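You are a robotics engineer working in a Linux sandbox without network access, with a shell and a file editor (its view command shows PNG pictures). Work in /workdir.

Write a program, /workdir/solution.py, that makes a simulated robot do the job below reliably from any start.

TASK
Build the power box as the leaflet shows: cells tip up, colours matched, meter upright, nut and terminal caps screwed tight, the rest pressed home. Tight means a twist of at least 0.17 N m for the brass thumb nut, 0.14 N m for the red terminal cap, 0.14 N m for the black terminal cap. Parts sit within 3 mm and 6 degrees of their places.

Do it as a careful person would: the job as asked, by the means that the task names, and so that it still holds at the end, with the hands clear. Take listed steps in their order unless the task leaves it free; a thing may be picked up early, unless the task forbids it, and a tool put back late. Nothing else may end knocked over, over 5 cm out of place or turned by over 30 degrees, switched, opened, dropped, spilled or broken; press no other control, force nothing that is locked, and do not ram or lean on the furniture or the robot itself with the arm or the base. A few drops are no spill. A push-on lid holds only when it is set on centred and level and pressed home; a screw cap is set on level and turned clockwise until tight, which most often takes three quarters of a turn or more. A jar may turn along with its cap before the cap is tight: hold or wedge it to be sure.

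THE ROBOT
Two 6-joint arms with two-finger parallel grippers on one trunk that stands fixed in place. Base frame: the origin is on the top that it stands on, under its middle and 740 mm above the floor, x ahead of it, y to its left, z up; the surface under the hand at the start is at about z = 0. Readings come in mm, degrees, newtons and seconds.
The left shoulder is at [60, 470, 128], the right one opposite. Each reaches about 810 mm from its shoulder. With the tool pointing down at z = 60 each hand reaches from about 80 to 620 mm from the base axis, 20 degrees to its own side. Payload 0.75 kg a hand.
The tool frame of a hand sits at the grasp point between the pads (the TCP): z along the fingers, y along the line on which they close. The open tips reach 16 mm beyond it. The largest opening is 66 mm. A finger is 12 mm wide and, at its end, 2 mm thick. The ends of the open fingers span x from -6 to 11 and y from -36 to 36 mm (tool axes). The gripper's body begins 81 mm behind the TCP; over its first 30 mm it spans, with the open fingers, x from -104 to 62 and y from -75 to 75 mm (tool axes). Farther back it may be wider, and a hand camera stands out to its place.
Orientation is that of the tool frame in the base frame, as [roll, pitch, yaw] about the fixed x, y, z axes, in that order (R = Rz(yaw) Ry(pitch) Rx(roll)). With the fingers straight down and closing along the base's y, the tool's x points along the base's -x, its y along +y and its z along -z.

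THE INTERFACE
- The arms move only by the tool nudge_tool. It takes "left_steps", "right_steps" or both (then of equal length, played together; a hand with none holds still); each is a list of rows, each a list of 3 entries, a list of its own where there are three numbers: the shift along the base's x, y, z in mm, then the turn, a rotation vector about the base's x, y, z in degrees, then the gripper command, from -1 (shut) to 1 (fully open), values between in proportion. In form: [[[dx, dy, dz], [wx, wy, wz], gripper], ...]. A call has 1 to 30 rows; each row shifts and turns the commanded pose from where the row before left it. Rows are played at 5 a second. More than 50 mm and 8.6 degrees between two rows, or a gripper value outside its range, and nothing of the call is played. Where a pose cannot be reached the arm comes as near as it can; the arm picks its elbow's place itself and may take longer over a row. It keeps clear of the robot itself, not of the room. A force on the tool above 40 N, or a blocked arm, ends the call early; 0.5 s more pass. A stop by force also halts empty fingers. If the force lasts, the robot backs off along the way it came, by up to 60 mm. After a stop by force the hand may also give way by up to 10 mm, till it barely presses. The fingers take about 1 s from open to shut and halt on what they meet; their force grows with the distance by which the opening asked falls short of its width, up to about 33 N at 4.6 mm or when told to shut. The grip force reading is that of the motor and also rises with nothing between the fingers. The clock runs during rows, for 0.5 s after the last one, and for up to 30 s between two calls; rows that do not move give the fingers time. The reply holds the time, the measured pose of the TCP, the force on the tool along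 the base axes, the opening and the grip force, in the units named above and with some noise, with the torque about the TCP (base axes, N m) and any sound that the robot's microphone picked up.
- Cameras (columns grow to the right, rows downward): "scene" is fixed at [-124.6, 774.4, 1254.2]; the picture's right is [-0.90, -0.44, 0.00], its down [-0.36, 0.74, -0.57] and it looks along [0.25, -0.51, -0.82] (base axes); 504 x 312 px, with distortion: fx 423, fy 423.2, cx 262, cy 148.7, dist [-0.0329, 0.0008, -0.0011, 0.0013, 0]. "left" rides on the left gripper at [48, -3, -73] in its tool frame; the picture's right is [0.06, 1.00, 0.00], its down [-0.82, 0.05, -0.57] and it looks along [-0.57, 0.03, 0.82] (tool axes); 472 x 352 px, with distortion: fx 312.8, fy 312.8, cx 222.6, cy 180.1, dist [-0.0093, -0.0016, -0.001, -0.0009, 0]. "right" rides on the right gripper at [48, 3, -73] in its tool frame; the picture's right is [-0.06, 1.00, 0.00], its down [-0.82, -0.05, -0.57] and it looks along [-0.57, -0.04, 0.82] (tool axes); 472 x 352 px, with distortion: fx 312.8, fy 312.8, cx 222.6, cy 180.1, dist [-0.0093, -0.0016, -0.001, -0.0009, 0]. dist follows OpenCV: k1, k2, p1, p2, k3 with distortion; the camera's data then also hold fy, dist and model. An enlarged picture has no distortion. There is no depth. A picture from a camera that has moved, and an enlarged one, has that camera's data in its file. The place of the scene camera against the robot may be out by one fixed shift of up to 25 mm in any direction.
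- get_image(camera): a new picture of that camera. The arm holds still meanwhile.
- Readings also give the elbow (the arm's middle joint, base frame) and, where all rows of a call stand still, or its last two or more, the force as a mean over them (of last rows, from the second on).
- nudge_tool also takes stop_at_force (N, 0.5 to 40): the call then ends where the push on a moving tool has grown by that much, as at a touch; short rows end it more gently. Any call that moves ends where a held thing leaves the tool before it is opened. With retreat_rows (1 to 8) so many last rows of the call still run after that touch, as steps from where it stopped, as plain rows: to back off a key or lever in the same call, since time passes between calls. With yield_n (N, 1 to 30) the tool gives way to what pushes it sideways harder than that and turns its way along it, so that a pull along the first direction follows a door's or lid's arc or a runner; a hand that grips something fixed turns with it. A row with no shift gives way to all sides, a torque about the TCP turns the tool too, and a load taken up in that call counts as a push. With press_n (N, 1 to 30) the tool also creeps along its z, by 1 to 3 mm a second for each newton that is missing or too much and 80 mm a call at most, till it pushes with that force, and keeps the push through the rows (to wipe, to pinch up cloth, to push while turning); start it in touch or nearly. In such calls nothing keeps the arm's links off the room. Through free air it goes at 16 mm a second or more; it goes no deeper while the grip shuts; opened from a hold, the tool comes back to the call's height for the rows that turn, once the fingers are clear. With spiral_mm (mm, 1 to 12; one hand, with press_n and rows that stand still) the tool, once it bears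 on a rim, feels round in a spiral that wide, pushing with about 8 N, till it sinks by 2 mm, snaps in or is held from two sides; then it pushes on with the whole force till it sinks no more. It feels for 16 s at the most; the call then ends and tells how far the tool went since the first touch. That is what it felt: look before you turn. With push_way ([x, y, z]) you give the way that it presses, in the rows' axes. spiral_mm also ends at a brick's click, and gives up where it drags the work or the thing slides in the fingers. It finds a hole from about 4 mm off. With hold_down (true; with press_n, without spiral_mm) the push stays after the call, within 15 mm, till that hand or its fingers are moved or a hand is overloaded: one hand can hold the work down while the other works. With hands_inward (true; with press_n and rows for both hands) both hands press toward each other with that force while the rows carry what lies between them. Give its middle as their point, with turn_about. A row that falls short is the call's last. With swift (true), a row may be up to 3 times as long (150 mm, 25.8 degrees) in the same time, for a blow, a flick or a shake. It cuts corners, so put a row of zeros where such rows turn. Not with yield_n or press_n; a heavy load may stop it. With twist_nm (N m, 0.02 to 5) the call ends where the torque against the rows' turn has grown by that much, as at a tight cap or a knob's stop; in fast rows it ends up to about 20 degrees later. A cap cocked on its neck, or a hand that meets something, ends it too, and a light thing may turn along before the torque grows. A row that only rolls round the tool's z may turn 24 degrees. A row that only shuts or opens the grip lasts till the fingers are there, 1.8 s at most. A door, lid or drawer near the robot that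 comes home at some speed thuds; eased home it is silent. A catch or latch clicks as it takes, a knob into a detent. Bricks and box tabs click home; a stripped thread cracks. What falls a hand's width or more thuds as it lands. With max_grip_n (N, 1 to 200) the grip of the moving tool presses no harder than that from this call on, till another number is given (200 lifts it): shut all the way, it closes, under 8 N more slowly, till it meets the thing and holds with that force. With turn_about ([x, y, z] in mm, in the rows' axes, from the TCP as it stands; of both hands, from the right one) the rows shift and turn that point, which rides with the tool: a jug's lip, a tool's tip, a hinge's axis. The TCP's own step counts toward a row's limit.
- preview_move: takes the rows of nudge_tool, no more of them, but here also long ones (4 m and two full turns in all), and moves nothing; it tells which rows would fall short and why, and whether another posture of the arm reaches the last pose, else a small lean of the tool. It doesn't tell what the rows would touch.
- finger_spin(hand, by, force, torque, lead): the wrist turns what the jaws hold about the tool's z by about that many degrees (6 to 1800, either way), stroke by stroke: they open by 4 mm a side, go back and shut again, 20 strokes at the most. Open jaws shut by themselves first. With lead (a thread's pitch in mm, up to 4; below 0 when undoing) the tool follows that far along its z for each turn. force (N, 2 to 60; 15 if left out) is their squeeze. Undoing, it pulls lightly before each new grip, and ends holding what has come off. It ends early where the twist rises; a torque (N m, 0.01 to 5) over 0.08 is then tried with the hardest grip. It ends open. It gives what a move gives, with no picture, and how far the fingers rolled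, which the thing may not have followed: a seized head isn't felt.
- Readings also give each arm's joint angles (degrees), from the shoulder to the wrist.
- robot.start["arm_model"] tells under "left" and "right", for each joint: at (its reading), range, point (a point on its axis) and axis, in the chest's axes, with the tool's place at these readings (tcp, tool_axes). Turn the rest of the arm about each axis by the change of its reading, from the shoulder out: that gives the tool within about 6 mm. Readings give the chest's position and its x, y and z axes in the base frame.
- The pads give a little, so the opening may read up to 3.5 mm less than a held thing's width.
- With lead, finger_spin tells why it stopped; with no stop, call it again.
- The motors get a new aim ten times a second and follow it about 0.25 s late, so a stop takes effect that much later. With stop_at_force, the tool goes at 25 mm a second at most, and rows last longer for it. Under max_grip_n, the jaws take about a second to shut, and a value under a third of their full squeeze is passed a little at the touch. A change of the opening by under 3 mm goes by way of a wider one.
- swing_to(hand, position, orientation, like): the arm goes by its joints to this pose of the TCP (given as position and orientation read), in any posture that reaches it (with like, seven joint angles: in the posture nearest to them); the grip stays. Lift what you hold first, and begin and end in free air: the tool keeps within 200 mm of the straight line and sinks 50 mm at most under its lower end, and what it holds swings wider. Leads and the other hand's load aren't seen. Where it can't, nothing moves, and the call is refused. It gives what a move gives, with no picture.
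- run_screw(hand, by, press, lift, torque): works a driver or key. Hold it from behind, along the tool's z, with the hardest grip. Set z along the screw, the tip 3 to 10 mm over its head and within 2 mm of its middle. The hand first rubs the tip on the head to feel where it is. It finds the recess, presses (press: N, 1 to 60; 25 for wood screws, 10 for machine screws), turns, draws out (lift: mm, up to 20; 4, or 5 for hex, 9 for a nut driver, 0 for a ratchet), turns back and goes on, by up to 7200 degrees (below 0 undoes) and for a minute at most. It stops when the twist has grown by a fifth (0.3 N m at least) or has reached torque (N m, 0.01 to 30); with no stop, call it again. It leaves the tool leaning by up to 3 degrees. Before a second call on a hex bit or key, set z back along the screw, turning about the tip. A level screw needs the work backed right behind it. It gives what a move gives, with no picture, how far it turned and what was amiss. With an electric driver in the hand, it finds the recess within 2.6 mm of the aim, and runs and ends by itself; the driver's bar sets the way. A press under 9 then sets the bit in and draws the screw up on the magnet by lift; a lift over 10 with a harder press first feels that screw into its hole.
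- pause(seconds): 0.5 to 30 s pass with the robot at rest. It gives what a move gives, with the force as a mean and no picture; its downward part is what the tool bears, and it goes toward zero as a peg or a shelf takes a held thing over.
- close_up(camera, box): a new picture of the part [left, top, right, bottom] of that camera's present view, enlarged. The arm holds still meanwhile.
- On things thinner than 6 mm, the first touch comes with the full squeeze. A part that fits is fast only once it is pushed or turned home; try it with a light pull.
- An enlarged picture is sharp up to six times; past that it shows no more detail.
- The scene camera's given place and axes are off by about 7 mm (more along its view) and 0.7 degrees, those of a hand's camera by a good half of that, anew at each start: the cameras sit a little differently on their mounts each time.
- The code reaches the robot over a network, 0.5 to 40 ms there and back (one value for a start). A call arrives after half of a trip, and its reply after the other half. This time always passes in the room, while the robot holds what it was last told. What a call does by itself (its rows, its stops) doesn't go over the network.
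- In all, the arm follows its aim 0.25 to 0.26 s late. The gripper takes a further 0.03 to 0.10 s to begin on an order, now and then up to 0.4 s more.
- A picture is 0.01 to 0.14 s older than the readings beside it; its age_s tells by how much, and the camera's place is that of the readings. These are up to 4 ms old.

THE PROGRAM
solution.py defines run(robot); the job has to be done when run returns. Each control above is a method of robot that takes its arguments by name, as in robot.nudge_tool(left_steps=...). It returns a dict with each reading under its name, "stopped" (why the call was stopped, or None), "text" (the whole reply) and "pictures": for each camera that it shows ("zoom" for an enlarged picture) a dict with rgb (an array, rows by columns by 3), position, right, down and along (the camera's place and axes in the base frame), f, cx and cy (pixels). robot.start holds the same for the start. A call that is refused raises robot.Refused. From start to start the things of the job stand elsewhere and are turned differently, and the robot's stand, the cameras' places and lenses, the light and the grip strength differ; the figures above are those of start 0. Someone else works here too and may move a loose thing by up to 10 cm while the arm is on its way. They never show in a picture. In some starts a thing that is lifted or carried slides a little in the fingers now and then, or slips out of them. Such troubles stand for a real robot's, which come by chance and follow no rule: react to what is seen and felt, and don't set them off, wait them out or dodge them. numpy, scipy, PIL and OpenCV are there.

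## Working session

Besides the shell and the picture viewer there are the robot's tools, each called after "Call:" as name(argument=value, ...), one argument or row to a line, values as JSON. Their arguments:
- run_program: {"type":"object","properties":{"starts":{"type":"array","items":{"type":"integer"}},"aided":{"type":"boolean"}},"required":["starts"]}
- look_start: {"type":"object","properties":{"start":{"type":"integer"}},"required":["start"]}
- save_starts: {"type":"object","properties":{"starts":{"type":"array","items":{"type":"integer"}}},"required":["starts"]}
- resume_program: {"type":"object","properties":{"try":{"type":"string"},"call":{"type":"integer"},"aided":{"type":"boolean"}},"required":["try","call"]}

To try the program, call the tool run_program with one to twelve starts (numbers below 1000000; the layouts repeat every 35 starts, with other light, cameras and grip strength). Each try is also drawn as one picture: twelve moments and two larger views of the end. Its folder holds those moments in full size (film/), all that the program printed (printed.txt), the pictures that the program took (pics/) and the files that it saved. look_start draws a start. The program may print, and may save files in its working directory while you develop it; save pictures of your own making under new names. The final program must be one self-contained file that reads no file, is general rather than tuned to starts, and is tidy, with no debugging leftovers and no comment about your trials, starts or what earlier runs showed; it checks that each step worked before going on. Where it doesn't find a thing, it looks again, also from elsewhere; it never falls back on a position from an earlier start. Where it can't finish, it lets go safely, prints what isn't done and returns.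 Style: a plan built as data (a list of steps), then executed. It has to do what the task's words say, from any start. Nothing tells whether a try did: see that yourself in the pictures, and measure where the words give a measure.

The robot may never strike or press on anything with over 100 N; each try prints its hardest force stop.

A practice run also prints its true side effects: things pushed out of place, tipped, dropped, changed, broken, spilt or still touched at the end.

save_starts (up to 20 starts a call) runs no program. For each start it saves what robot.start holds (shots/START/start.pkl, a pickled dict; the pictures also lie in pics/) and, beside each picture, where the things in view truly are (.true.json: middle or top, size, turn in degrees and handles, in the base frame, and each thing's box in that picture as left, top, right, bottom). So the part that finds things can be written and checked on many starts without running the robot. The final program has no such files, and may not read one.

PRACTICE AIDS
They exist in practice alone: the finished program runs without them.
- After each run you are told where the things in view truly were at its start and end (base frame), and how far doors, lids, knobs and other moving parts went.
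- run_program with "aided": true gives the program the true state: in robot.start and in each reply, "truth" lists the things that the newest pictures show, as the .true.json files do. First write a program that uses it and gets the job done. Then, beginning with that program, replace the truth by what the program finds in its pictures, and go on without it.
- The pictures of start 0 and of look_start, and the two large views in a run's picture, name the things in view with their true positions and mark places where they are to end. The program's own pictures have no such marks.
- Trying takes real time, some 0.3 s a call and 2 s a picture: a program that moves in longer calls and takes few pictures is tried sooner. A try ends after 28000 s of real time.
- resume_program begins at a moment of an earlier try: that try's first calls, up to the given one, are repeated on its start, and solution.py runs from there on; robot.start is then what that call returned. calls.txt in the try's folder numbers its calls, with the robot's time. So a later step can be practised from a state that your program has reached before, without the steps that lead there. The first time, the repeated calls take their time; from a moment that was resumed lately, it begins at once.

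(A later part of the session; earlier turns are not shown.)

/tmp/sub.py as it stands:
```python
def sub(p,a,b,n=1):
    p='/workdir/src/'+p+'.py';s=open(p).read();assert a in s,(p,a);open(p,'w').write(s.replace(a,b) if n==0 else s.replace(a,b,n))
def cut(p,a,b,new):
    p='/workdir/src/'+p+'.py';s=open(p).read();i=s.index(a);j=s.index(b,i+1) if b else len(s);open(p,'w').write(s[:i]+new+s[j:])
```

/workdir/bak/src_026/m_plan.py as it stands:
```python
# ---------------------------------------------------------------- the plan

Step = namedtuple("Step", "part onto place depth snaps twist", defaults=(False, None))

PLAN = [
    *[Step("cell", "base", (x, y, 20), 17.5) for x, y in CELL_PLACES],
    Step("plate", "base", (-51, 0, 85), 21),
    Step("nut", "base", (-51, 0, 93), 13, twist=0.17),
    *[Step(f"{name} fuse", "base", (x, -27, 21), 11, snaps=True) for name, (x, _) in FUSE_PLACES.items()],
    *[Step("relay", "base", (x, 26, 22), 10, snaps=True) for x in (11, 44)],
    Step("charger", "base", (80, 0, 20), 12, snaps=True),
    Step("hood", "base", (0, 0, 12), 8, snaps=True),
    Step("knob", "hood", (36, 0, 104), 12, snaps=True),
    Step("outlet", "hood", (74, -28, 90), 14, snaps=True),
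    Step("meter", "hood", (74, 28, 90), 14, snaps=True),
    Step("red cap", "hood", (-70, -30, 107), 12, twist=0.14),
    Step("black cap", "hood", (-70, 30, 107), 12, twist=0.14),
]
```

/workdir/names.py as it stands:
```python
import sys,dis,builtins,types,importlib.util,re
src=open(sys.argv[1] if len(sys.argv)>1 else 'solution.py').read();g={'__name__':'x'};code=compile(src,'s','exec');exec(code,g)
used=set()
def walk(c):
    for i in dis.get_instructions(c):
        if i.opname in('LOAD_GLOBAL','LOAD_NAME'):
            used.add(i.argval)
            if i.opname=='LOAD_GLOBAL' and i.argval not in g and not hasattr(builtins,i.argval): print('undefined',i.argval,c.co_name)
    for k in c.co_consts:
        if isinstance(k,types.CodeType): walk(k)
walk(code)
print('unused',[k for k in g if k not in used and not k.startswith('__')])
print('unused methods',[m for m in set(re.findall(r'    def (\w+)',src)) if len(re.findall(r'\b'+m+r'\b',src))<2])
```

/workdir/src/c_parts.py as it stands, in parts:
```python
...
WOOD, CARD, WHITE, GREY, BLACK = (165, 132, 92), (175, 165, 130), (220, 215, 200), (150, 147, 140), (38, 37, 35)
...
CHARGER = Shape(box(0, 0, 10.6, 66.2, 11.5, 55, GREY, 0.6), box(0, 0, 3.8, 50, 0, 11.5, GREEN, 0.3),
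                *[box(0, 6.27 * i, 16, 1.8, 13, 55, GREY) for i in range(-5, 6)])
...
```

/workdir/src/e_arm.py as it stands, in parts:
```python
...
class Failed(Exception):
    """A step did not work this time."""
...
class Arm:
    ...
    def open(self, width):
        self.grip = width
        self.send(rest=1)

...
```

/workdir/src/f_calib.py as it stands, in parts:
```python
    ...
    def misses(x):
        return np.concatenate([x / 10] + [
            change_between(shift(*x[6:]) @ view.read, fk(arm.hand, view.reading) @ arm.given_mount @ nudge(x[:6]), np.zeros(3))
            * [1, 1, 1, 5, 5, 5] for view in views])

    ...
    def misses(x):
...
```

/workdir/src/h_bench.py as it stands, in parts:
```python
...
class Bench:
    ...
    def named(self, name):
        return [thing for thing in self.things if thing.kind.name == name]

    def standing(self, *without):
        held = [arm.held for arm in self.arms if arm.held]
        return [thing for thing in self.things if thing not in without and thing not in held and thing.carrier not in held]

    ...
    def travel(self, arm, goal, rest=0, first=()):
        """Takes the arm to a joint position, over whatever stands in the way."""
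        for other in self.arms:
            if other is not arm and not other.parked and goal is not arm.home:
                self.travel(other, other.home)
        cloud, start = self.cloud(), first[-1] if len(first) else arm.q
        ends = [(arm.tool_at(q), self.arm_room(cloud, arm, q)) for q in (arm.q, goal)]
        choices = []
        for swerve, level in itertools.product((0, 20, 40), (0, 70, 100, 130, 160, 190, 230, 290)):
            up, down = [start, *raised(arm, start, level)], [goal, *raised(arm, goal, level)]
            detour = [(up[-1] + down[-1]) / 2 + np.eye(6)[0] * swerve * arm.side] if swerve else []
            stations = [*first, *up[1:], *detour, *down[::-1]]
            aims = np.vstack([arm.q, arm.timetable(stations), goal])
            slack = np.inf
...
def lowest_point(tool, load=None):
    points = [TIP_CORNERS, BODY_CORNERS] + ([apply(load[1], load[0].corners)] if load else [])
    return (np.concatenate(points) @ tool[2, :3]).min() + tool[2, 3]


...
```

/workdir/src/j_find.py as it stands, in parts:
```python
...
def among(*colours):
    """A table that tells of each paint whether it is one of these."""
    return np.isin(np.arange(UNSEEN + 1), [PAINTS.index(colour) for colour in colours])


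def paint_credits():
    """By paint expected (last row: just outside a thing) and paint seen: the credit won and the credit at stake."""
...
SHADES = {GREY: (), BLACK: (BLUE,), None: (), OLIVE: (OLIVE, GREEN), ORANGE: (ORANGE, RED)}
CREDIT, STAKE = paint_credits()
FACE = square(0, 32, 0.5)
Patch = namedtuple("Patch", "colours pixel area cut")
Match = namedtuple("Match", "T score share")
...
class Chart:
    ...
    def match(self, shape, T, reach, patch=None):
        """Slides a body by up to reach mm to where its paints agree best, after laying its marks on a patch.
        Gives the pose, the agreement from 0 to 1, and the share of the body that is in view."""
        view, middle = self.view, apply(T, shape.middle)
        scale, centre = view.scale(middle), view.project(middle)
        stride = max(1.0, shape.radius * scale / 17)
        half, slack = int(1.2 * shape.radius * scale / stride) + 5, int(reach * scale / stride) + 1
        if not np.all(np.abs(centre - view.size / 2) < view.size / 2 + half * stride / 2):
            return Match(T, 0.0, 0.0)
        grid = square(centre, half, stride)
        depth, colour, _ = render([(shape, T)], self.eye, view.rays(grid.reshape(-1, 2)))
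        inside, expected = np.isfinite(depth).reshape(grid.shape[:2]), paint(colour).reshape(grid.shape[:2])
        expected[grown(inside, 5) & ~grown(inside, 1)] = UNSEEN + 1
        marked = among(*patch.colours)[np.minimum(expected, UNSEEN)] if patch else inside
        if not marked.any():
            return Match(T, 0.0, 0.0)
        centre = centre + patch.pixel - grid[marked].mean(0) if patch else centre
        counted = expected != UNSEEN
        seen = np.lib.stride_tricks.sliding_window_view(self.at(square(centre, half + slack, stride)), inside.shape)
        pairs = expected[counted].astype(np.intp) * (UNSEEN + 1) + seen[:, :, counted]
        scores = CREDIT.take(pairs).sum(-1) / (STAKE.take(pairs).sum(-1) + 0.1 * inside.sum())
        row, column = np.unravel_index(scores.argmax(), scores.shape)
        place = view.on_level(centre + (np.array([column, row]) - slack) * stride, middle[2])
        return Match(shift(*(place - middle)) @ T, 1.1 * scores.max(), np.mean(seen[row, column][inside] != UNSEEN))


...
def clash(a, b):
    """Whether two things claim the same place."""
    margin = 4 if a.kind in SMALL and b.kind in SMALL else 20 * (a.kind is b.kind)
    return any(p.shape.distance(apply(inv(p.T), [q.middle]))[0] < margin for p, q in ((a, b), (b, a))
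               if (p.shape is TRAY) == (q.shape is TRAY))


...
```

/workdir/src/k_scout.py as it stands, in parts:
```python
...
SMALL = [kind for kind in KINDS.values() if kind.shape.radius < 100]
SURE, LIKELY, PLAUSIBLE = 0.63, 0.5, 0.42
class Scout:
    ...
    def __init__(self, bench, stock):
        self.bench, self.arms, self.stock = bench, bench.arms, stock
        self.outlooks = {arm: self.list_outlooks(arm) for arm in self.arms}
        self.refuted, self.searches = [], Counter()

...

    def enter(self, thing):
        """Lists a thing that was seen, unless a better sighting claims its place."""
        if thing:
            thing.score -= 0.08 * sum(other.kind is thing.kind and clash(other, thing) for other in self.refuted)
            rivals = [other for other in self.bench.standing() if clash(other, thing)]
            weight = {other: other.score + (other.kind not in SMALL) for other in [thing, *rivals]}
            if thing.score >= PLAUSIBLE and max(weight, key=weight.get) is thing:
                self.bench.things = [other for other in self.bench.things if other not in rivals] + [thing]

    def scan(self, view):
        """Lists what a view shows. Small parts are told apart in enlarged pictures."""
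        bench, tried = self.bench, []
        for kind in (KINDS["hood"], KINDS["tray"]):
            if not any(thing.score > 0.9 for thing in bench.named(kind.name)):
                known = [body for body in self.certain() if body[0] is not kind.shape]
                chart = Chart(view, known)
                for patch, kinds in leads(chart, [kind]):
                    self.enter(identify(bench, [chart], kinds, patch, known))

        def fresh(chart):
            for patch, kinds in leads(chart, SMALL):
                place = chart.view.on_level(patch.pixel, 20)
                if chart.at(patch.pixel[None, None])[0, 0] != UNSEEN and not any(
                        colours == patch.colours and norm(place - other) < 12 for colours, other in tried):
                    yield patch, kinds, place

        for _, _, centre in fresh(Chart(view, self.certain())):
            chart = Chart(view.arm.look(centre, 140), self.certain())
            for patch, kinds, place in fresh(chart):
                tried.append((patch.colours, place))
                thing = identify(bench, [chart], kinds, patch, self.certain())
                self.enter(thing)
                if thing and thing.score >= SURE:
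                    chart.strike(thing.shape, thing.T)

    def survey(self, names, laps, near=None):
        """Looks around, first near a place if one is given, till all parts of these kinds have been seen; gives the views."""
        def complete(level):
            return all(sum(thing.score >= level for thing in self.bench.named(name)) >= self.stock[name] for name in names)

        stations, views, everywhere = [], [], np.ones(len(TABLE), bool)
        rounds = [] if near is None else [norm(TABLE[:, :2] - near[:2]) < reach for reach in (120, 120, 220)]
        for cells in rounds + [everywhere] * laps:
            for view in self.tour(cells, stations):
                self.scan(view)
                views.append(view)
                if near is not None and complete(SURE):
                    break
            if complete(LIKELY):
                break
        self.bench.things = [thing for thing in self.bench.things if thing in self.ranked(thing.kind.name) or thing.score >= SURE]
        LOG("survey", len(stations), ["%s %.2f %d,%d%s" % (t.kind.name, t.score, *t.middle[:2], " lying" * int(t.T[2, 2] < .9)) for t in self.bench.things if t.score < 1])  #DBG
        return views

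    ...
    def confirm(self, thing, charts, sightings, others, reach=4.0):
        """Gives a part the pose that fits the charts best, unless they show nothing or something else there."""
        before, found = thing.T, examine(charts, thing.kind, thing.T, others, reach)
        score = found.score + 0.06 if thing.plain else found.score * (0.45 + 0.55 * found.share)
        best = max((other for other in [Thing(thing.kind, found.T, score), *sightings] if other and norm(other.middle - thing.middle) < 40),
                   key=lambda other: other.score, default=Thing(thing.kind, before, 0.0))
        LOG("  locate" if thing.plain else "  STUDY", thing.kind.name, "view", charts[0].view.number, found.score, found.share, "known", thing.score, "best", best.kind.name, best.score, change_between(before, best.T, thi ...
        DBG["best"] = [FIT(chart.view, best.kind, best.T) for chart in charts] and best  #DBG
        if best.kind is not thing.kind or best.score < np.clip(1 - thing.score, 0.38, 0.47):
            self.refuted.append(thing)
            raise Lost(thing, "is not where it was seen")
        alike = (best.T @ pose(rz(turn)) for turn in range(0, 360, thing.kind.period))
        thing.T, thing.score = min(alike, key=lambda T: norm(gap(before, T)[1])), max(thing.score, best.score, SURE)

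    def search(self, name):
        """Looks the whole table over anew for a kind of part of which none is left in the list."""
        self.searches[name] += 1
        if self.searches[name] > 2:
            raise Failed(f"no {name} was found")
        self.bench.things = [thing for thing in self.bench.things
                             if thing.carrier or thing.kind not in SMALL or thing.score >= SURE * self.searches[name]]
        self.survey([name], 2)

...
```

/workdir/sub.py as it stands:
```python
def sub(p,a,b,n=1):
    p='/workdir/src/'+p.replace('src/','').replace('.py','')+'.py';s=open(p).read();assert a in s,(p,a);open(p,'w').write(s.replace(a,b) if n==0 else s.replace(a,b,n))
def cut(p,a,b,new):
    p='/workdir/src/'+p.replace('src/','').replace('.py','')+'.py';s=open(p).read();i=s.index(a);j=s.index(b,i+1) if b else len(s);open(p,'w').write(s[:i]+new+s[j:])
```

```bash
cd /workdir && cp -r src bak/src_028 && cat > /tmp/e.py <<'E'
exec(open('/workdir/sub.py').read())
sub('j_find','''CREDIT, STAKE = paint_credits()
''','''CREDIT, STAKE = paint_credits()
MIRROR_CREDIT = CREDIT + 0.5 * np.outer([*among(WHITE), 0], among(WOOD))  # polished faces show the table
''')
sub('j_find','''        scores = CREDIT.take(pairs).sum(-1) / (STAKE.take(pairs).sum(-1) + 0.1 * inside.sum())
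''','''        credit = MIRROR_CREDIT if shape is CHARGER else CREDIT
        scores = credit.take(pairs).sum(-1) / (STAKE.take(pairs).sum(-1) + 0.1 * inside.sum())
''')
sub('k_scout','self.refuted, self.searches = [], Counter()','self.refuted, self.misses = [], Counter()')
cut('k_scout','    def enter(self, thing):','    def scan(','''    def lenience(self, kind):
        """How much less is asked of a sighting after the whole table has shown nothing better."""
        return 0.04 * min(self.misses[kind.name], 3)

    def enter(self, thing):
        """Lists a thing that was seen, unless a better sighting claims its place."""
        if thing and thing.score >= PLAUSIBLE - self.lenience(thing.kind):
            thing.score -= 0.08 * sum(other.kind is thing.kind and clash(other, thing) for other in self.refuted)
            rivals = [other for other in self.bench.standing() if clash(other, thing)]
            weight = {other: other.score + (other.kind not in SMALL) for other in [thing, *rivals]}
            if max(weight, key=weight.get) is thing:
                self.bench.things = [other for other in self.bench.things if other not in rivals] + [thing]

''')
sub('k_scout','''        def complete(level):
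            return all(sum(thing.score >= level for thing in self.bench.named(name)) >= self.stock[name] for name in names)
''','''        def missing(level):
            return [name for name in names if sum(thing.score >= level for thing in self.bench.named(name)) < self.stock[name]]
''')
sub('k_scout','''and complete(SURE):''','''and not missing(SURE):''')
sub('k_scout','''            if complete(LIKELY):
                break
''','''            if not missing(LIKELY):
                break
        self.misses.update(missing(LIKELY))
''')
sub('k_scout','''        score = found.score + 0.06 if thing.plain else''','''        score = found.score + 0.06 if thing.plain or thing.kind not in SMALL else''')
sub('k_scout','''np.clip(1 - thing.score, 0.38, 0.47):
            self.refuted.append(thing)
''','''np.clip(1 - thing.score, 0.38, 0.47) - self.lenience(thing.kind):
            self.refuted += [thing] * (not thing.plain)
''')
cut('k_scout','''        self.searches[name] += 1''','''        self.survey([name], 2)''','''        if self.misses[name] > 5:
            raise Failed(f"no {name} was found")
        self.bench.things = [thing for thing in self.bench.things
                             if thing.carrier or thing.kind not in SMALL or (thing.score >= SURE and self.misses[name] < 3)]
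''')
sub('h_bench','''        cloud, start = self.cloud(), first[-1]''','''        if not arm.held and arm.grip < arm.opening - 5 and lowest_point(arm.tool) < 150:
            arm.open(arm.grip)
        cloud, start = self.cloud(), first[-1]''')
E
./py /tmp/e.py && ./py names.py; cat taps; ./taps 028 2>&1 | cut -c1-260 | head -50
```

```text
unused ['wrap', 'ON_BACK', 'ON_RIGHT', 'dev_leaflet', 'TELL', 'run']
unused methods ['__getattr__']
#!/bin/bash
for d in runs/$1*; do awk -v d=${d#*start} -v m=${2:-3} 'function out(){if(n>=m)print d,name,"ray",ray,s;n=0;s=""} /=====|TROUBLE/{out()} / route /{ray=$(NF-2)" "$(NF-1)" "$NF;gsub(/[^-0-9. ]/,"",ray)} /SUNK/{l=$0;sub(/.*\[/,"",l);split(l,a," ");name=$4;n++;s=s" ("a[1]","a[2]" "int(a[3]+.5)")"} END{out()}' $d/log.txt; done
102 knob ray 179.8 18.0 -118.8  (0.1,-0.2 12) (-1.4,1.5 14) (2.0,-1.2 6)
102 black ray 180.0 17.8 136.5  (0.7,0.3 13) (0.8,0.4 13) (0.3,0.5 13) (-2.4,-1.6 7)
94 red ray -179.8 27.1 -111.0  (-3.3,1.3 12) (-0.3,-2.4 12) (-0.5,-0.9 12) (-1.5,-0.1 12) (-0.1,0.8 12) (2.7,-0.9 6)
94 black ray -179.7 -35.7 39.7  (-2.2,0.6 13) (-0.6,0.4 13) (2.8,0.3 7)
95 nut ray -179.8 26.7 -118.6  (0.2,2.0 12) (-1.6,0.9 12) (-3.4,1.7 12) (0.2,1.9 12) (1.7,-1.3 6)
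98 knob ray 179.7 9.1 -90.3  (-0.4,-0.1 15) (0.9,-0.0 13) (0.0,1.1 15) (1.5,0.0 13) (-1.4,-1.0 15) (-1.2,-0.9 15) (1.4,-0.1 13) (-0.9,-1.6 15) (2.7,0.3 5)
```

```bash
cd /workdir && ls && wc -l src/* && cat build.sh && cat /tmp/tail.py && ./py names.py
```

```text
__pycache__
bak
base.pkl
build.sh
cal11.pkl
cal11.py
calib.py
ch.py
ch2.py
clut.py
clut2.py
det.py
det2.py
detrep.py
detshow.py
dev.py
dims.py
drift.py
ent.py
fake.py
fric.py
kin.pkl
lg
maps.py
mont.py
mp.py
names.py
near.py
pics
plot.py
pushes
py
rng
routes.py
runs
scr.py
sg.py
sg2.py
sg3.py
shots
solution.py
src
st
start0
stats.py
stitch.py
stu.py
sub.py
taps
tr.py
trk.py
trk2.py
v.py
   142 src/a_geom.py
   134 src/b_shape.py
    58 src/c_jaws.py
    57 src/c_parts.py
   307 src/d_vision.py
   291 src/e_arm.py
    71 src/f_calib.py
    93 src/g_kinds.py
   132 src/h_bench.py
    14 src/head.py
   123 src/i_route.py
   223 src/j_find.py
   276 src/k_scout.py
    37 src/kin0.py
   535 src/l_skills.py
    22 src/m_plan.py
   128 src/old_geom.py
    24 src/x_debug.py
    54 src/x_simple.py
    81 src/x_truth.py
  2802 total
#!/bin/bash
# dev build: build.sh tail.py
cd /workdir; cat src/head.py src/x_debug.py src/[a-m]_*.py src/x_truth.py $1 > solution.py; python3 -m py_compile solution.py
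def run(robot): dev_run(robot)
unused ['wrap', 'ON_BACK', 'ON_RIGHT', 'dev_leaflet', 'TELL', 'run']
unused methods ['__getattr__']
```

```bash
cd /workdir && cat src/k_scout.py src/m_plan.py
```

```text
# ---------------------------------------------------------------- looking around

TABLE = np.array([(x, y, 15.0) for x in range(20, 631, 30) for y in range(-740, 561, 30)
                  if 130 < min(math.hypot(x - s[0], y - s[1]) for s in SHOULDER.values()) < 690 and math.hypot(x, y) > 70])
MAP_STEP = 8
MAP = np.moveaxis(np.mgrid[-80:780:MAP_STEP, -900:760:MAP_STEP, :1][..., 0], 0, -1).astype(float)
SMALL = [kind for kind in KINDS.values() if kind.shape.radius < 100]
SURE, LIKELY, PLAUSIBLE = 0.63, 0.5, 0.42


class Scout:
    """Keeps the bench's list of things up to date. Stock tells how many there are of each kind."""

    def __init__(self, bench, stock):
        self.bench, self.arms, self.stock = bench, bench.arms, stock
        self.outlooks = {arm: self.list_outlooks(arm) for arm in self.arms}
        self.refuted, self.misses = [], Counter()

    @staticmethod
    def list_outlooks(arm):
        """Joint positions to look from, the camera's place at each, and which cells of the table it sees well."""
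        points = itertools.product((120, 240, 360, 480), arm.side * np.arange(0, 661, 110), [0])
        q, cameras = map(np.concatenate, zip(*(arm.gazes(np.array(p), (400, 480), (-15, 5, 20)) for p in points)))
        lens, sees = copy.copy(arm.lens), []
        lens.hidden = grown(lens.hidden, 22)
        for lens.camera in cameras:
            rays = TABLE - lens.camera[:3, 3]
            sees.append(lens.shows(lens.project(TABLE), 25) & (unit(rays)[:, 2] < -0.74) & (TABLE[:, 1] * arm.side > -200))
        return q, cameras[:, :3, 3], np.array(sees)

    def tour(self, cells, stations):
        """Takes the cameras around till the cells have been in view, keeping off the stations that were used before.
        Yields a picture from each place."""
        wanted, least = cells.astype(float), 0.015 * cells.sum()
        while True:
            choices = []
            for arm in (arm for arm in self.arms if not arm.held):
                q, eyes, sees = self.outlooks[arm]
                gain = sees @ wanted * np.all([norm(eyes - eye) > 50 for eye in stations], 0)
                worth = gain / (300 + 250 * arm.parked + np.abs(q - arm.q).max(1))
                choices.append((worth.max(), gain[worth.argmax()], arm, worth.argmax()))
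            _, gain, arm, best = max(choices, key=lambda choice: choice[0])
            if gain <= least:
                return
            q, eye, sees = (column[best] for column in self.outlooks[arm])
            stations.append(eye)
            if self.visit(arm, q):
                wanted[sees] = 0
                yield arm.look()

    def visit(self, arm, q, opening=WIDEST):
        arm.grip = opening
        try:
            self.bench.travel(arm, q, rest=1)
        except Failed:
            return False
        return True

    def calibrate(self):
        """Finds the base and calibrates both arms on it; gives the views of the table that were taken."""
        stations, base = [], None
        for view in itertools.chain(*(self.tour(norm(TABLE - [330, 0, 0]) < reach, stations) for reach in (220, 400, 900))):
            view.arm.gains = white_balance([view])
            base = spot_base(Chart(view))
            if base is not None:
                break
        else:
            raise Failed("the base was not found")
        close, views = [], []
        for arm in sorted(self.arms, key=lambda arm: arm.parked):
            options = arm.gazes(base[:3, 3] + 20 * EZ, (330, 420, 520), (10, 25, 40, 55))[0]
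            options, chosen, whole = options[np.abs(options[:, 5]) < 120], [arm.q], []
            for _ in range(5):
                chosen.append(options[np.argmax(np.min([norm((options - q) * [2, 2, 1, 1, 1, 0.6]) for q in chosen], 0))])
            for q, opening in zip(sorted(chosen[1:], key=lambda q: -q[5] * arm.q[5]), (WIDEST, 30, WIDEST, WIDEST, WIDEST)):
                if not self.visit(arm, q, opening):
                    continue
                if opening < WIDEST:
                    whole.append(arm.look())
                    arm.open(WIDEST)
                whole.append(arm.look())
                arm.gains = white_balance(whole)
                spotted = spot_base(Chart(whole[-1]))
                base = base if spotted is None else spotted
                close.append((arm.look(base[:3, 3] + 30 * EZ, 240), base))
            reconcile(arm, whole)
            calibrate_mount(arm, whole)
            views += whole
        base = calibrate_joints(self.arms, [s for s in (sight_base(view, T, True) for view, T in close) if s], base)
        base = calibrate_joints(self.arms, [s for s in (sight_base(view, base, False) for view, _ in close) if s], base)
        LOG("calib", DBG["calib"], PS(base))  #DBG
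        self.bench.things = [Thing(KINDS["base"], base)]
        return [view.arm.adopt(view) for view in views]

    def map_table(self, views):
        """Takes the table's ends for walls, what hides its far side for propped leaflets, and other strangers for heaps."""
        bench, known = self.bench, self.certain()
        space = MAP + np.multiply.outer([0, 20, 40], EZ)[:, None, None]
        paints = np.array([Chart(view, known).at(view.project(np.vstack(space))) for view in views])
        seen, wood, card = (mask.sum(0).reshape(space.shape[:3]) for mask in (paints != UNSEEN, among(WOOD)[paints], among(CARD)[paints]))
        parts = np.vstack([ROBOT_BODY] + [apply(thing.T, thing.shape.cloud) for thing in bench.things
                                          if thing.score > LIKELY or thing.kind not in SMALL])
        explained = cKDTree(parts[:, :2]).query(MAP[..., :2], distance_upper_bound=14)[0] < 14
        regions = ndimage.label(ndimage.binary_opening(wood[0] > 0.1 * seen[0]))[0]
        table = regions == np.bincount(regions[regions > 0]).argmax()
        bench.low[1], bench.high[0] = min(MAP[table, 1].min(), -570), max(MAP[table, 0].max(), 650)
        for arm in self.arms:
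            arm.wall = max(arm.wall, (arm.side * (MAP[table, 1] - SHOULDER[arm.hand][1])).max())
        beyond = ~ndimage.binary_fill_holes(table | explained)
        beyond = beyond[tuple(ndimage.distance_transform_edt((seen[0] == 0) & ~explained, return_indices=True)[1])]
        beyond = ndimage.binary_opening(beyond & (MAP[..., 0] > 430), np.ones((2, 2)))
        height = 2.5 * (MAP[..., 0] - np.maximum.accumulate(np.where(beyond, 0, MAP[..., 0])))
        heaps = ndimage.binary_opening((wood + 0.6 * card < 0.34 * seen) & ~explained & ~beyond, np.ones((1, 2, 2)))
        heaps[2] &= heaps[1]
        clutter = np.vstack([(MAP + height[..., None] * EZ)[beyond & (height < 290)], space[heaps] + 10 * EZ])
        bench.clutter = clutter[(clutter[:, 0] > 0) & (bench.indoors(clutter) > 0)]
        perches = [apply(thing.T, thing.shape.cloud) for thing in bench.things if thing.kind.perches]
        bench.doubtful = np.vstack([MAP[~table & ~explained], *perches])

    def take_stock(self):
        self.map_table(self.calibrate() + self.survey(self.stock, 3))
        for thing in self.bench.things:
            rolls = thing.kind.round and thing.shape is not CELL and thing.T[2, 2] < 0.9
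            thing.plain = thing.shape.radius > 45 or (thing.score >= SURE and not rolls and not self.bench.uneven(thing.T[:3, 3]))

    def ranked(self, name):
        """The things of a kind that are most likely the real ones."""
        return sorted(self.bench.named(name), key=lambda thing: -thing.score)[:self.stock.get(name, 4)]

    def certain(self, *without):
        return [(thing.shape, thing.T) for thing in self.bench.standing(*without)
                if thing.score >= (SURE if thing.kind in SMALL else PLAUSIBLE) and thing in self.ranked(thing.kind.name)]

    def lenience(self, kind):
        """How much less is asked of a sighting after the whole table has shown nothing better."""
        return 0.04 * min(self.misses[kind.name], 3)

    def enter(self, thing):
        """Lists a thing that was seen, unless a better sighting claims its place."""
        if thing and thing.score >= PLAUSIBLE - self.lenience(thing.kind):
            thing.score -= 0.08 * sum(other.kind is thing.kind and clash(other, thing) for other in self.refuted)
            rivals = [other for other in self.bench.standing() if clash(other, thing)]
            weight = {other: other.score + (other.kind not in SMALL) for other in [thing, *rivals]}
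            if max(weight, key=weight.get) is thing:
                self.bench.things = [other for other in self.bench.things if other not in rivals] + [thing]

    def scan(self, view):
        """Lists what a view shows. Small parts are told apart in enlarged pictures."""
        bench, tried = self.bench, []
        for kind in (KINDS["hood"], KINDS["tray"]):
            if not any(thing.score > 0.9 for thing in bench.named(kind.name)):
                known = [body for body in self.certain() if body[0] is not kind.shape]
                chart = Chart(view, known)
                for patch, kinds in leads(chart, [kind]):
                    self.enter(identify(bench, [chart], kinds, patch, known))

        def fresh(chart):
            for patch, kinds in leads(chart, SMALL):
                place = chart.view.on_level(patch.pixel, 20)
                if chart.at(patch.pixel[None, None])[0, 0] != UNSEEN and not any(
                        colours == patch.colours and norm(place - other) < 12 for colours, other in tried):
                    yield patch, kinds, place

        for _, _, centre in fresh(Chart(view, self.certain())):
            chart = Chart(view.arm.look(centre, 140), self.certain())
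            for patch, kinds, place in fresh(chart):
                tried.append((patch.colours, place))
                thing = identify(bench, [chart], kinds, patch, self.certain())
                self.enter(thing)
                if thing and thing.score >= SURE:
                    chart.strike(thing.shape, thing.T)

    def survey(self, names, laps, near=None):
        """Looks around, first near a place if one is given, till all parts of these kinds have been seen; gives the views."""
        def missing(level):
            return [name for name in names if sum(thing.score >= level for thing in self.bench.named(name)) < self.stock[name]]

        stations, views, everywhere = [], [], np.ones(len(TABLE), bool)
        rounds = [] if near is None else [norm(TABLE[:, :2] - near[:2]) < reach for reach in (120, 120, 220)]
        for cells in rounds + [everywhere] * laps:
            for view in self.tour(cells, stations):
                self.scan(view)
                views.append(view)
                if near is not None and not missing(SURE):
                    break
            if not missing(LIKELY):
                break
        self.misses.update(missing(LIKELY))
        self.bench.things = [thing for thing in self.bench.things if thing in self.ranked(thing.kind.name) or thing.score >= SURE]
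        LOG("survey", len(stations), ["%s %.2f %d,%d%s" % (t.kind.name, t.score, *t.middle[:2], " lying" * int(t.T[2, 2] < .9)) for t in self.bench.things if t.score < 1])  #DBG
        return views

    def circle(self, thing, others, carrier):
        """Charts of a part from above and from two sides. A carrier under it sets their cameras right."""
        bench, charts = self.bench, []
        arm = min(self.arms, key=lambda arm: norm(thing.middle - SHOULDER[arm.hand]) + 100 * arm.parked)
        q, cameras = arm.gazes(thing.middle, (280, 340, 400), range(-30, 46, 15))
        ways = unit(cameras[:, :3, 3] - thing.middle)
        blocked = [np.isfinite(render(others, (corner + thing.middle) / 2, ways)[0]) for corner in apply(thing.T, thing.shape.corners)]
        bother = 0.7 * np.mean(blocked, 0) + norm(cameras[:, :3, 3] - thing.middle) / 3000
        fresh, apart = ways[:, 2], np.ones(len(q))
        for _ in range(3):
            best = np.argmax(fresh - bother - np.abs(q - arm.q).max(1) / 1500)
            fresh = apart = np.minimum(apart, np.minimum(norm(ways - ways[best]), 0.6))
            if self.visit(arm, q[best]):
                view = arm.look(thing.middle, 2 * thing.shape.radius + (110 if carrier else 60))
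                if carrier:
                    found = fit([view], carrier.shape, carrier.T, spread(2, 0.5), bench.bodies(carrier), start=slid(view, carrier.shape, carrier.T, 6)[0])
                    view.camera = carrier.T @ inv(found.T) @ view.camera
                charts.append(Chart(view, others))
        if not charts:
            raise Failed(f"the {thing.kind.name} cannot be looked at")
        return charts

    def study(self, thing, carrier=None):
        """Learns for sure what a part is and how it lies."""
        others = self.certain(thing)
        charts = self.circle(thing, others, carrier)
        hints = [(0, Patch(PAINTS, charts[0].view.project(thing.middle), 0, False), [thing.kind])]
        hints += [(i, patch, kinds) for i, chart in enumerate(charts[:2])
                  for patch, kinds in leads(chart, SMALL if thing.score < SURE else [thing.kind])
                  if norm(chart.view.on_level(patch.pixel, thing.middle[2]) - thing.middle) < 35]
        sightings = [identify(self.bench, charts[i:] + charts[:i], kinds, patch, others) for i, patch, kinds in hints]
        self.confirm(thing, charts, sightings, others)
        thing.plain = True

    def confirm(self, thing, charts, sightings, others, reach=4.0):
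        """Gives a part the pose that fits the charts best, unless they show nothing or something else there."""
        before, found = thing.T, examine(charts, thing.kind, thing.T, others, reach)
        score = found.score + 0.06 if thing.plain or thing.kind not in SMALL else found.score * (0.45 + 0.55 * found.share)
        best = max((other for other in [Thing(thing.kind, found.T, score), *sightings] if other and norm(other.middle - thing.middle) < 40),
                   key=lambda other: other.score, default=Thing(thing.kind, before, 0.0))
        LOG("  locate" if thing.plain else "  STUDY", thing.kind.name, "view", charts[0].view.number, found.score, found.share, "known", thing.score, "best", best.kind.name, best.score, change_between(before, best.T, thing.shape.middle), PS(best.T))  #DBG
        DBG["best"] = [FIT(chart.view, best.kind, best.T) for chart in charts] and best  #DBG
        if best.kind is not thing.kind or best.score < np.clip(1 - thing.score, 0.38, 0.47) - self.lenience(thing.kind):
            self.refuted += [thing] * (not thing.plain)
            raise Lost(thing, "is not where it was seen")
        alike = (best.T @ pose(rz(turn)) for turn in range(0, 360, thing.kind.period))
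        thing.T, thing.score = min(alike, key=lambda T: norm(gap(before, T)[1])), max(thing.score, best.score, SURE)

    def search(self, name):
        """Looks the whole table over anew for a kind of part of which none is left in the list."""
        if self.misses[name] > 5:
            raise Failed(f"no {name} was found")
        self.bench.things = [thing for thing in self.bench.things
                             if thing.carrier or thing.kind not in SMALL or (thing.score >= SURE and self.misses[name] < 3)]
        self.survey([name], 2)

    def recover(self, thing):
        """Finds a thing again that is not where it was."""
        if thing.shape is BASE or (thing.shape is HOOD and thing.carrier):
            return self.follow_base(thing)
        self.bench.things = [other for other in self.bench.things if other is not thing]
        self.survey([thing.kind.name], 1, thing.middle)

    def follow_base(self, carrier):
        """Finds the base with all that is built onto it, by the edges of the base or of its hood."""
        bench, stations = self.bench, []
        parts = [prism for thing in bench.things if thing.carrier is carrier for prism in thing.shape.placed(*thing.own[:3, 3])[:2]]
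        whole = Shape(*carrier.shape.prisms, *parts)
        for reach in (100, 100, 150, 150, 250):
            for view in self.tour(norm(TABLE[:, :2] - carrier.T[:2, 3]) < reach, stations):
                chart = Chart(view)
                T = max((chart.match(whole, carrier.T @ pose(rz(turn)), 130) for turn in range(-48, 49, 6)),
                        key=lambda match: match.score).T
                close, others = view.arm.look(apply(T, whole.middle), 260), [(Shape(*parts), T)] if parts else []
                T = max((slid(close, carrier.shape, T @ pose(rz(turn)), 15, others) for turn in range(-6, 7, 2)),
                        key=lambda found: found[1])[0]
                found = fit([close], carrier.shape, T, spread((10, 10, 3), (0.3, 0.3, 3)), others, reaches=(8, 5, 3))
                LOG("follow", close.number, found.score, PS(found.T), "was", PS(carrier.T))  #DBG
                if found.score > 0.4:
                    carrier.T = found.T
                    return
        raise Lost(carrier, "was not found again")


# ---------------------------------------------------------------- the plan

# Each part goes onto the base or the hood, at a place in that one's frame, by a guided way of some depth.
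# It snaps home, or is screwed on by about so many turns up to a twist in N m, or just sits there.
Step = namedtuple("Step", "part onto place depth snaps turns twist", defaults=(False, 0, 0.0))

PLAN = [
    *[Step("cell", "base", (x, y, 20), 17.5) for x, y in CELL_PLACES],
    Step("plate", "base", (-51, 0, 85), 21),
    Step("nut", "base", (-51, 0, 93), 13, turns=6, twist=0.17),
    *[Step(f"{name} fuse", "base", (x, -27, 21), 11, snaps=True) for name, (x, _) in FUSE_PLACES.items()],
    *[Step("relay", "base", (x, 26, 22), 10, snaps=True) for x in (11, 44)],
    Step("charger", "base", (80, 0, 20), 12, snaps=True),
    Step("hood", "base", (0, 0, 12), 8, snaps=True),
    Step("knob", "hood", (36, 0, 104), 12, snaps=True),
    Step("outlet", "hood", (74, -28, 90), 14, snaps=True),
    Step("meter", "hood", (74, 28, 90), 14, snaps=True),
    Step("red cap", "hood", (-70, -30, 107), 12, turns=4, twist=0.14),
    Step("black cap", "hood", (-70, 30, 107), 12, turns=4, twist=0.14),
]
```

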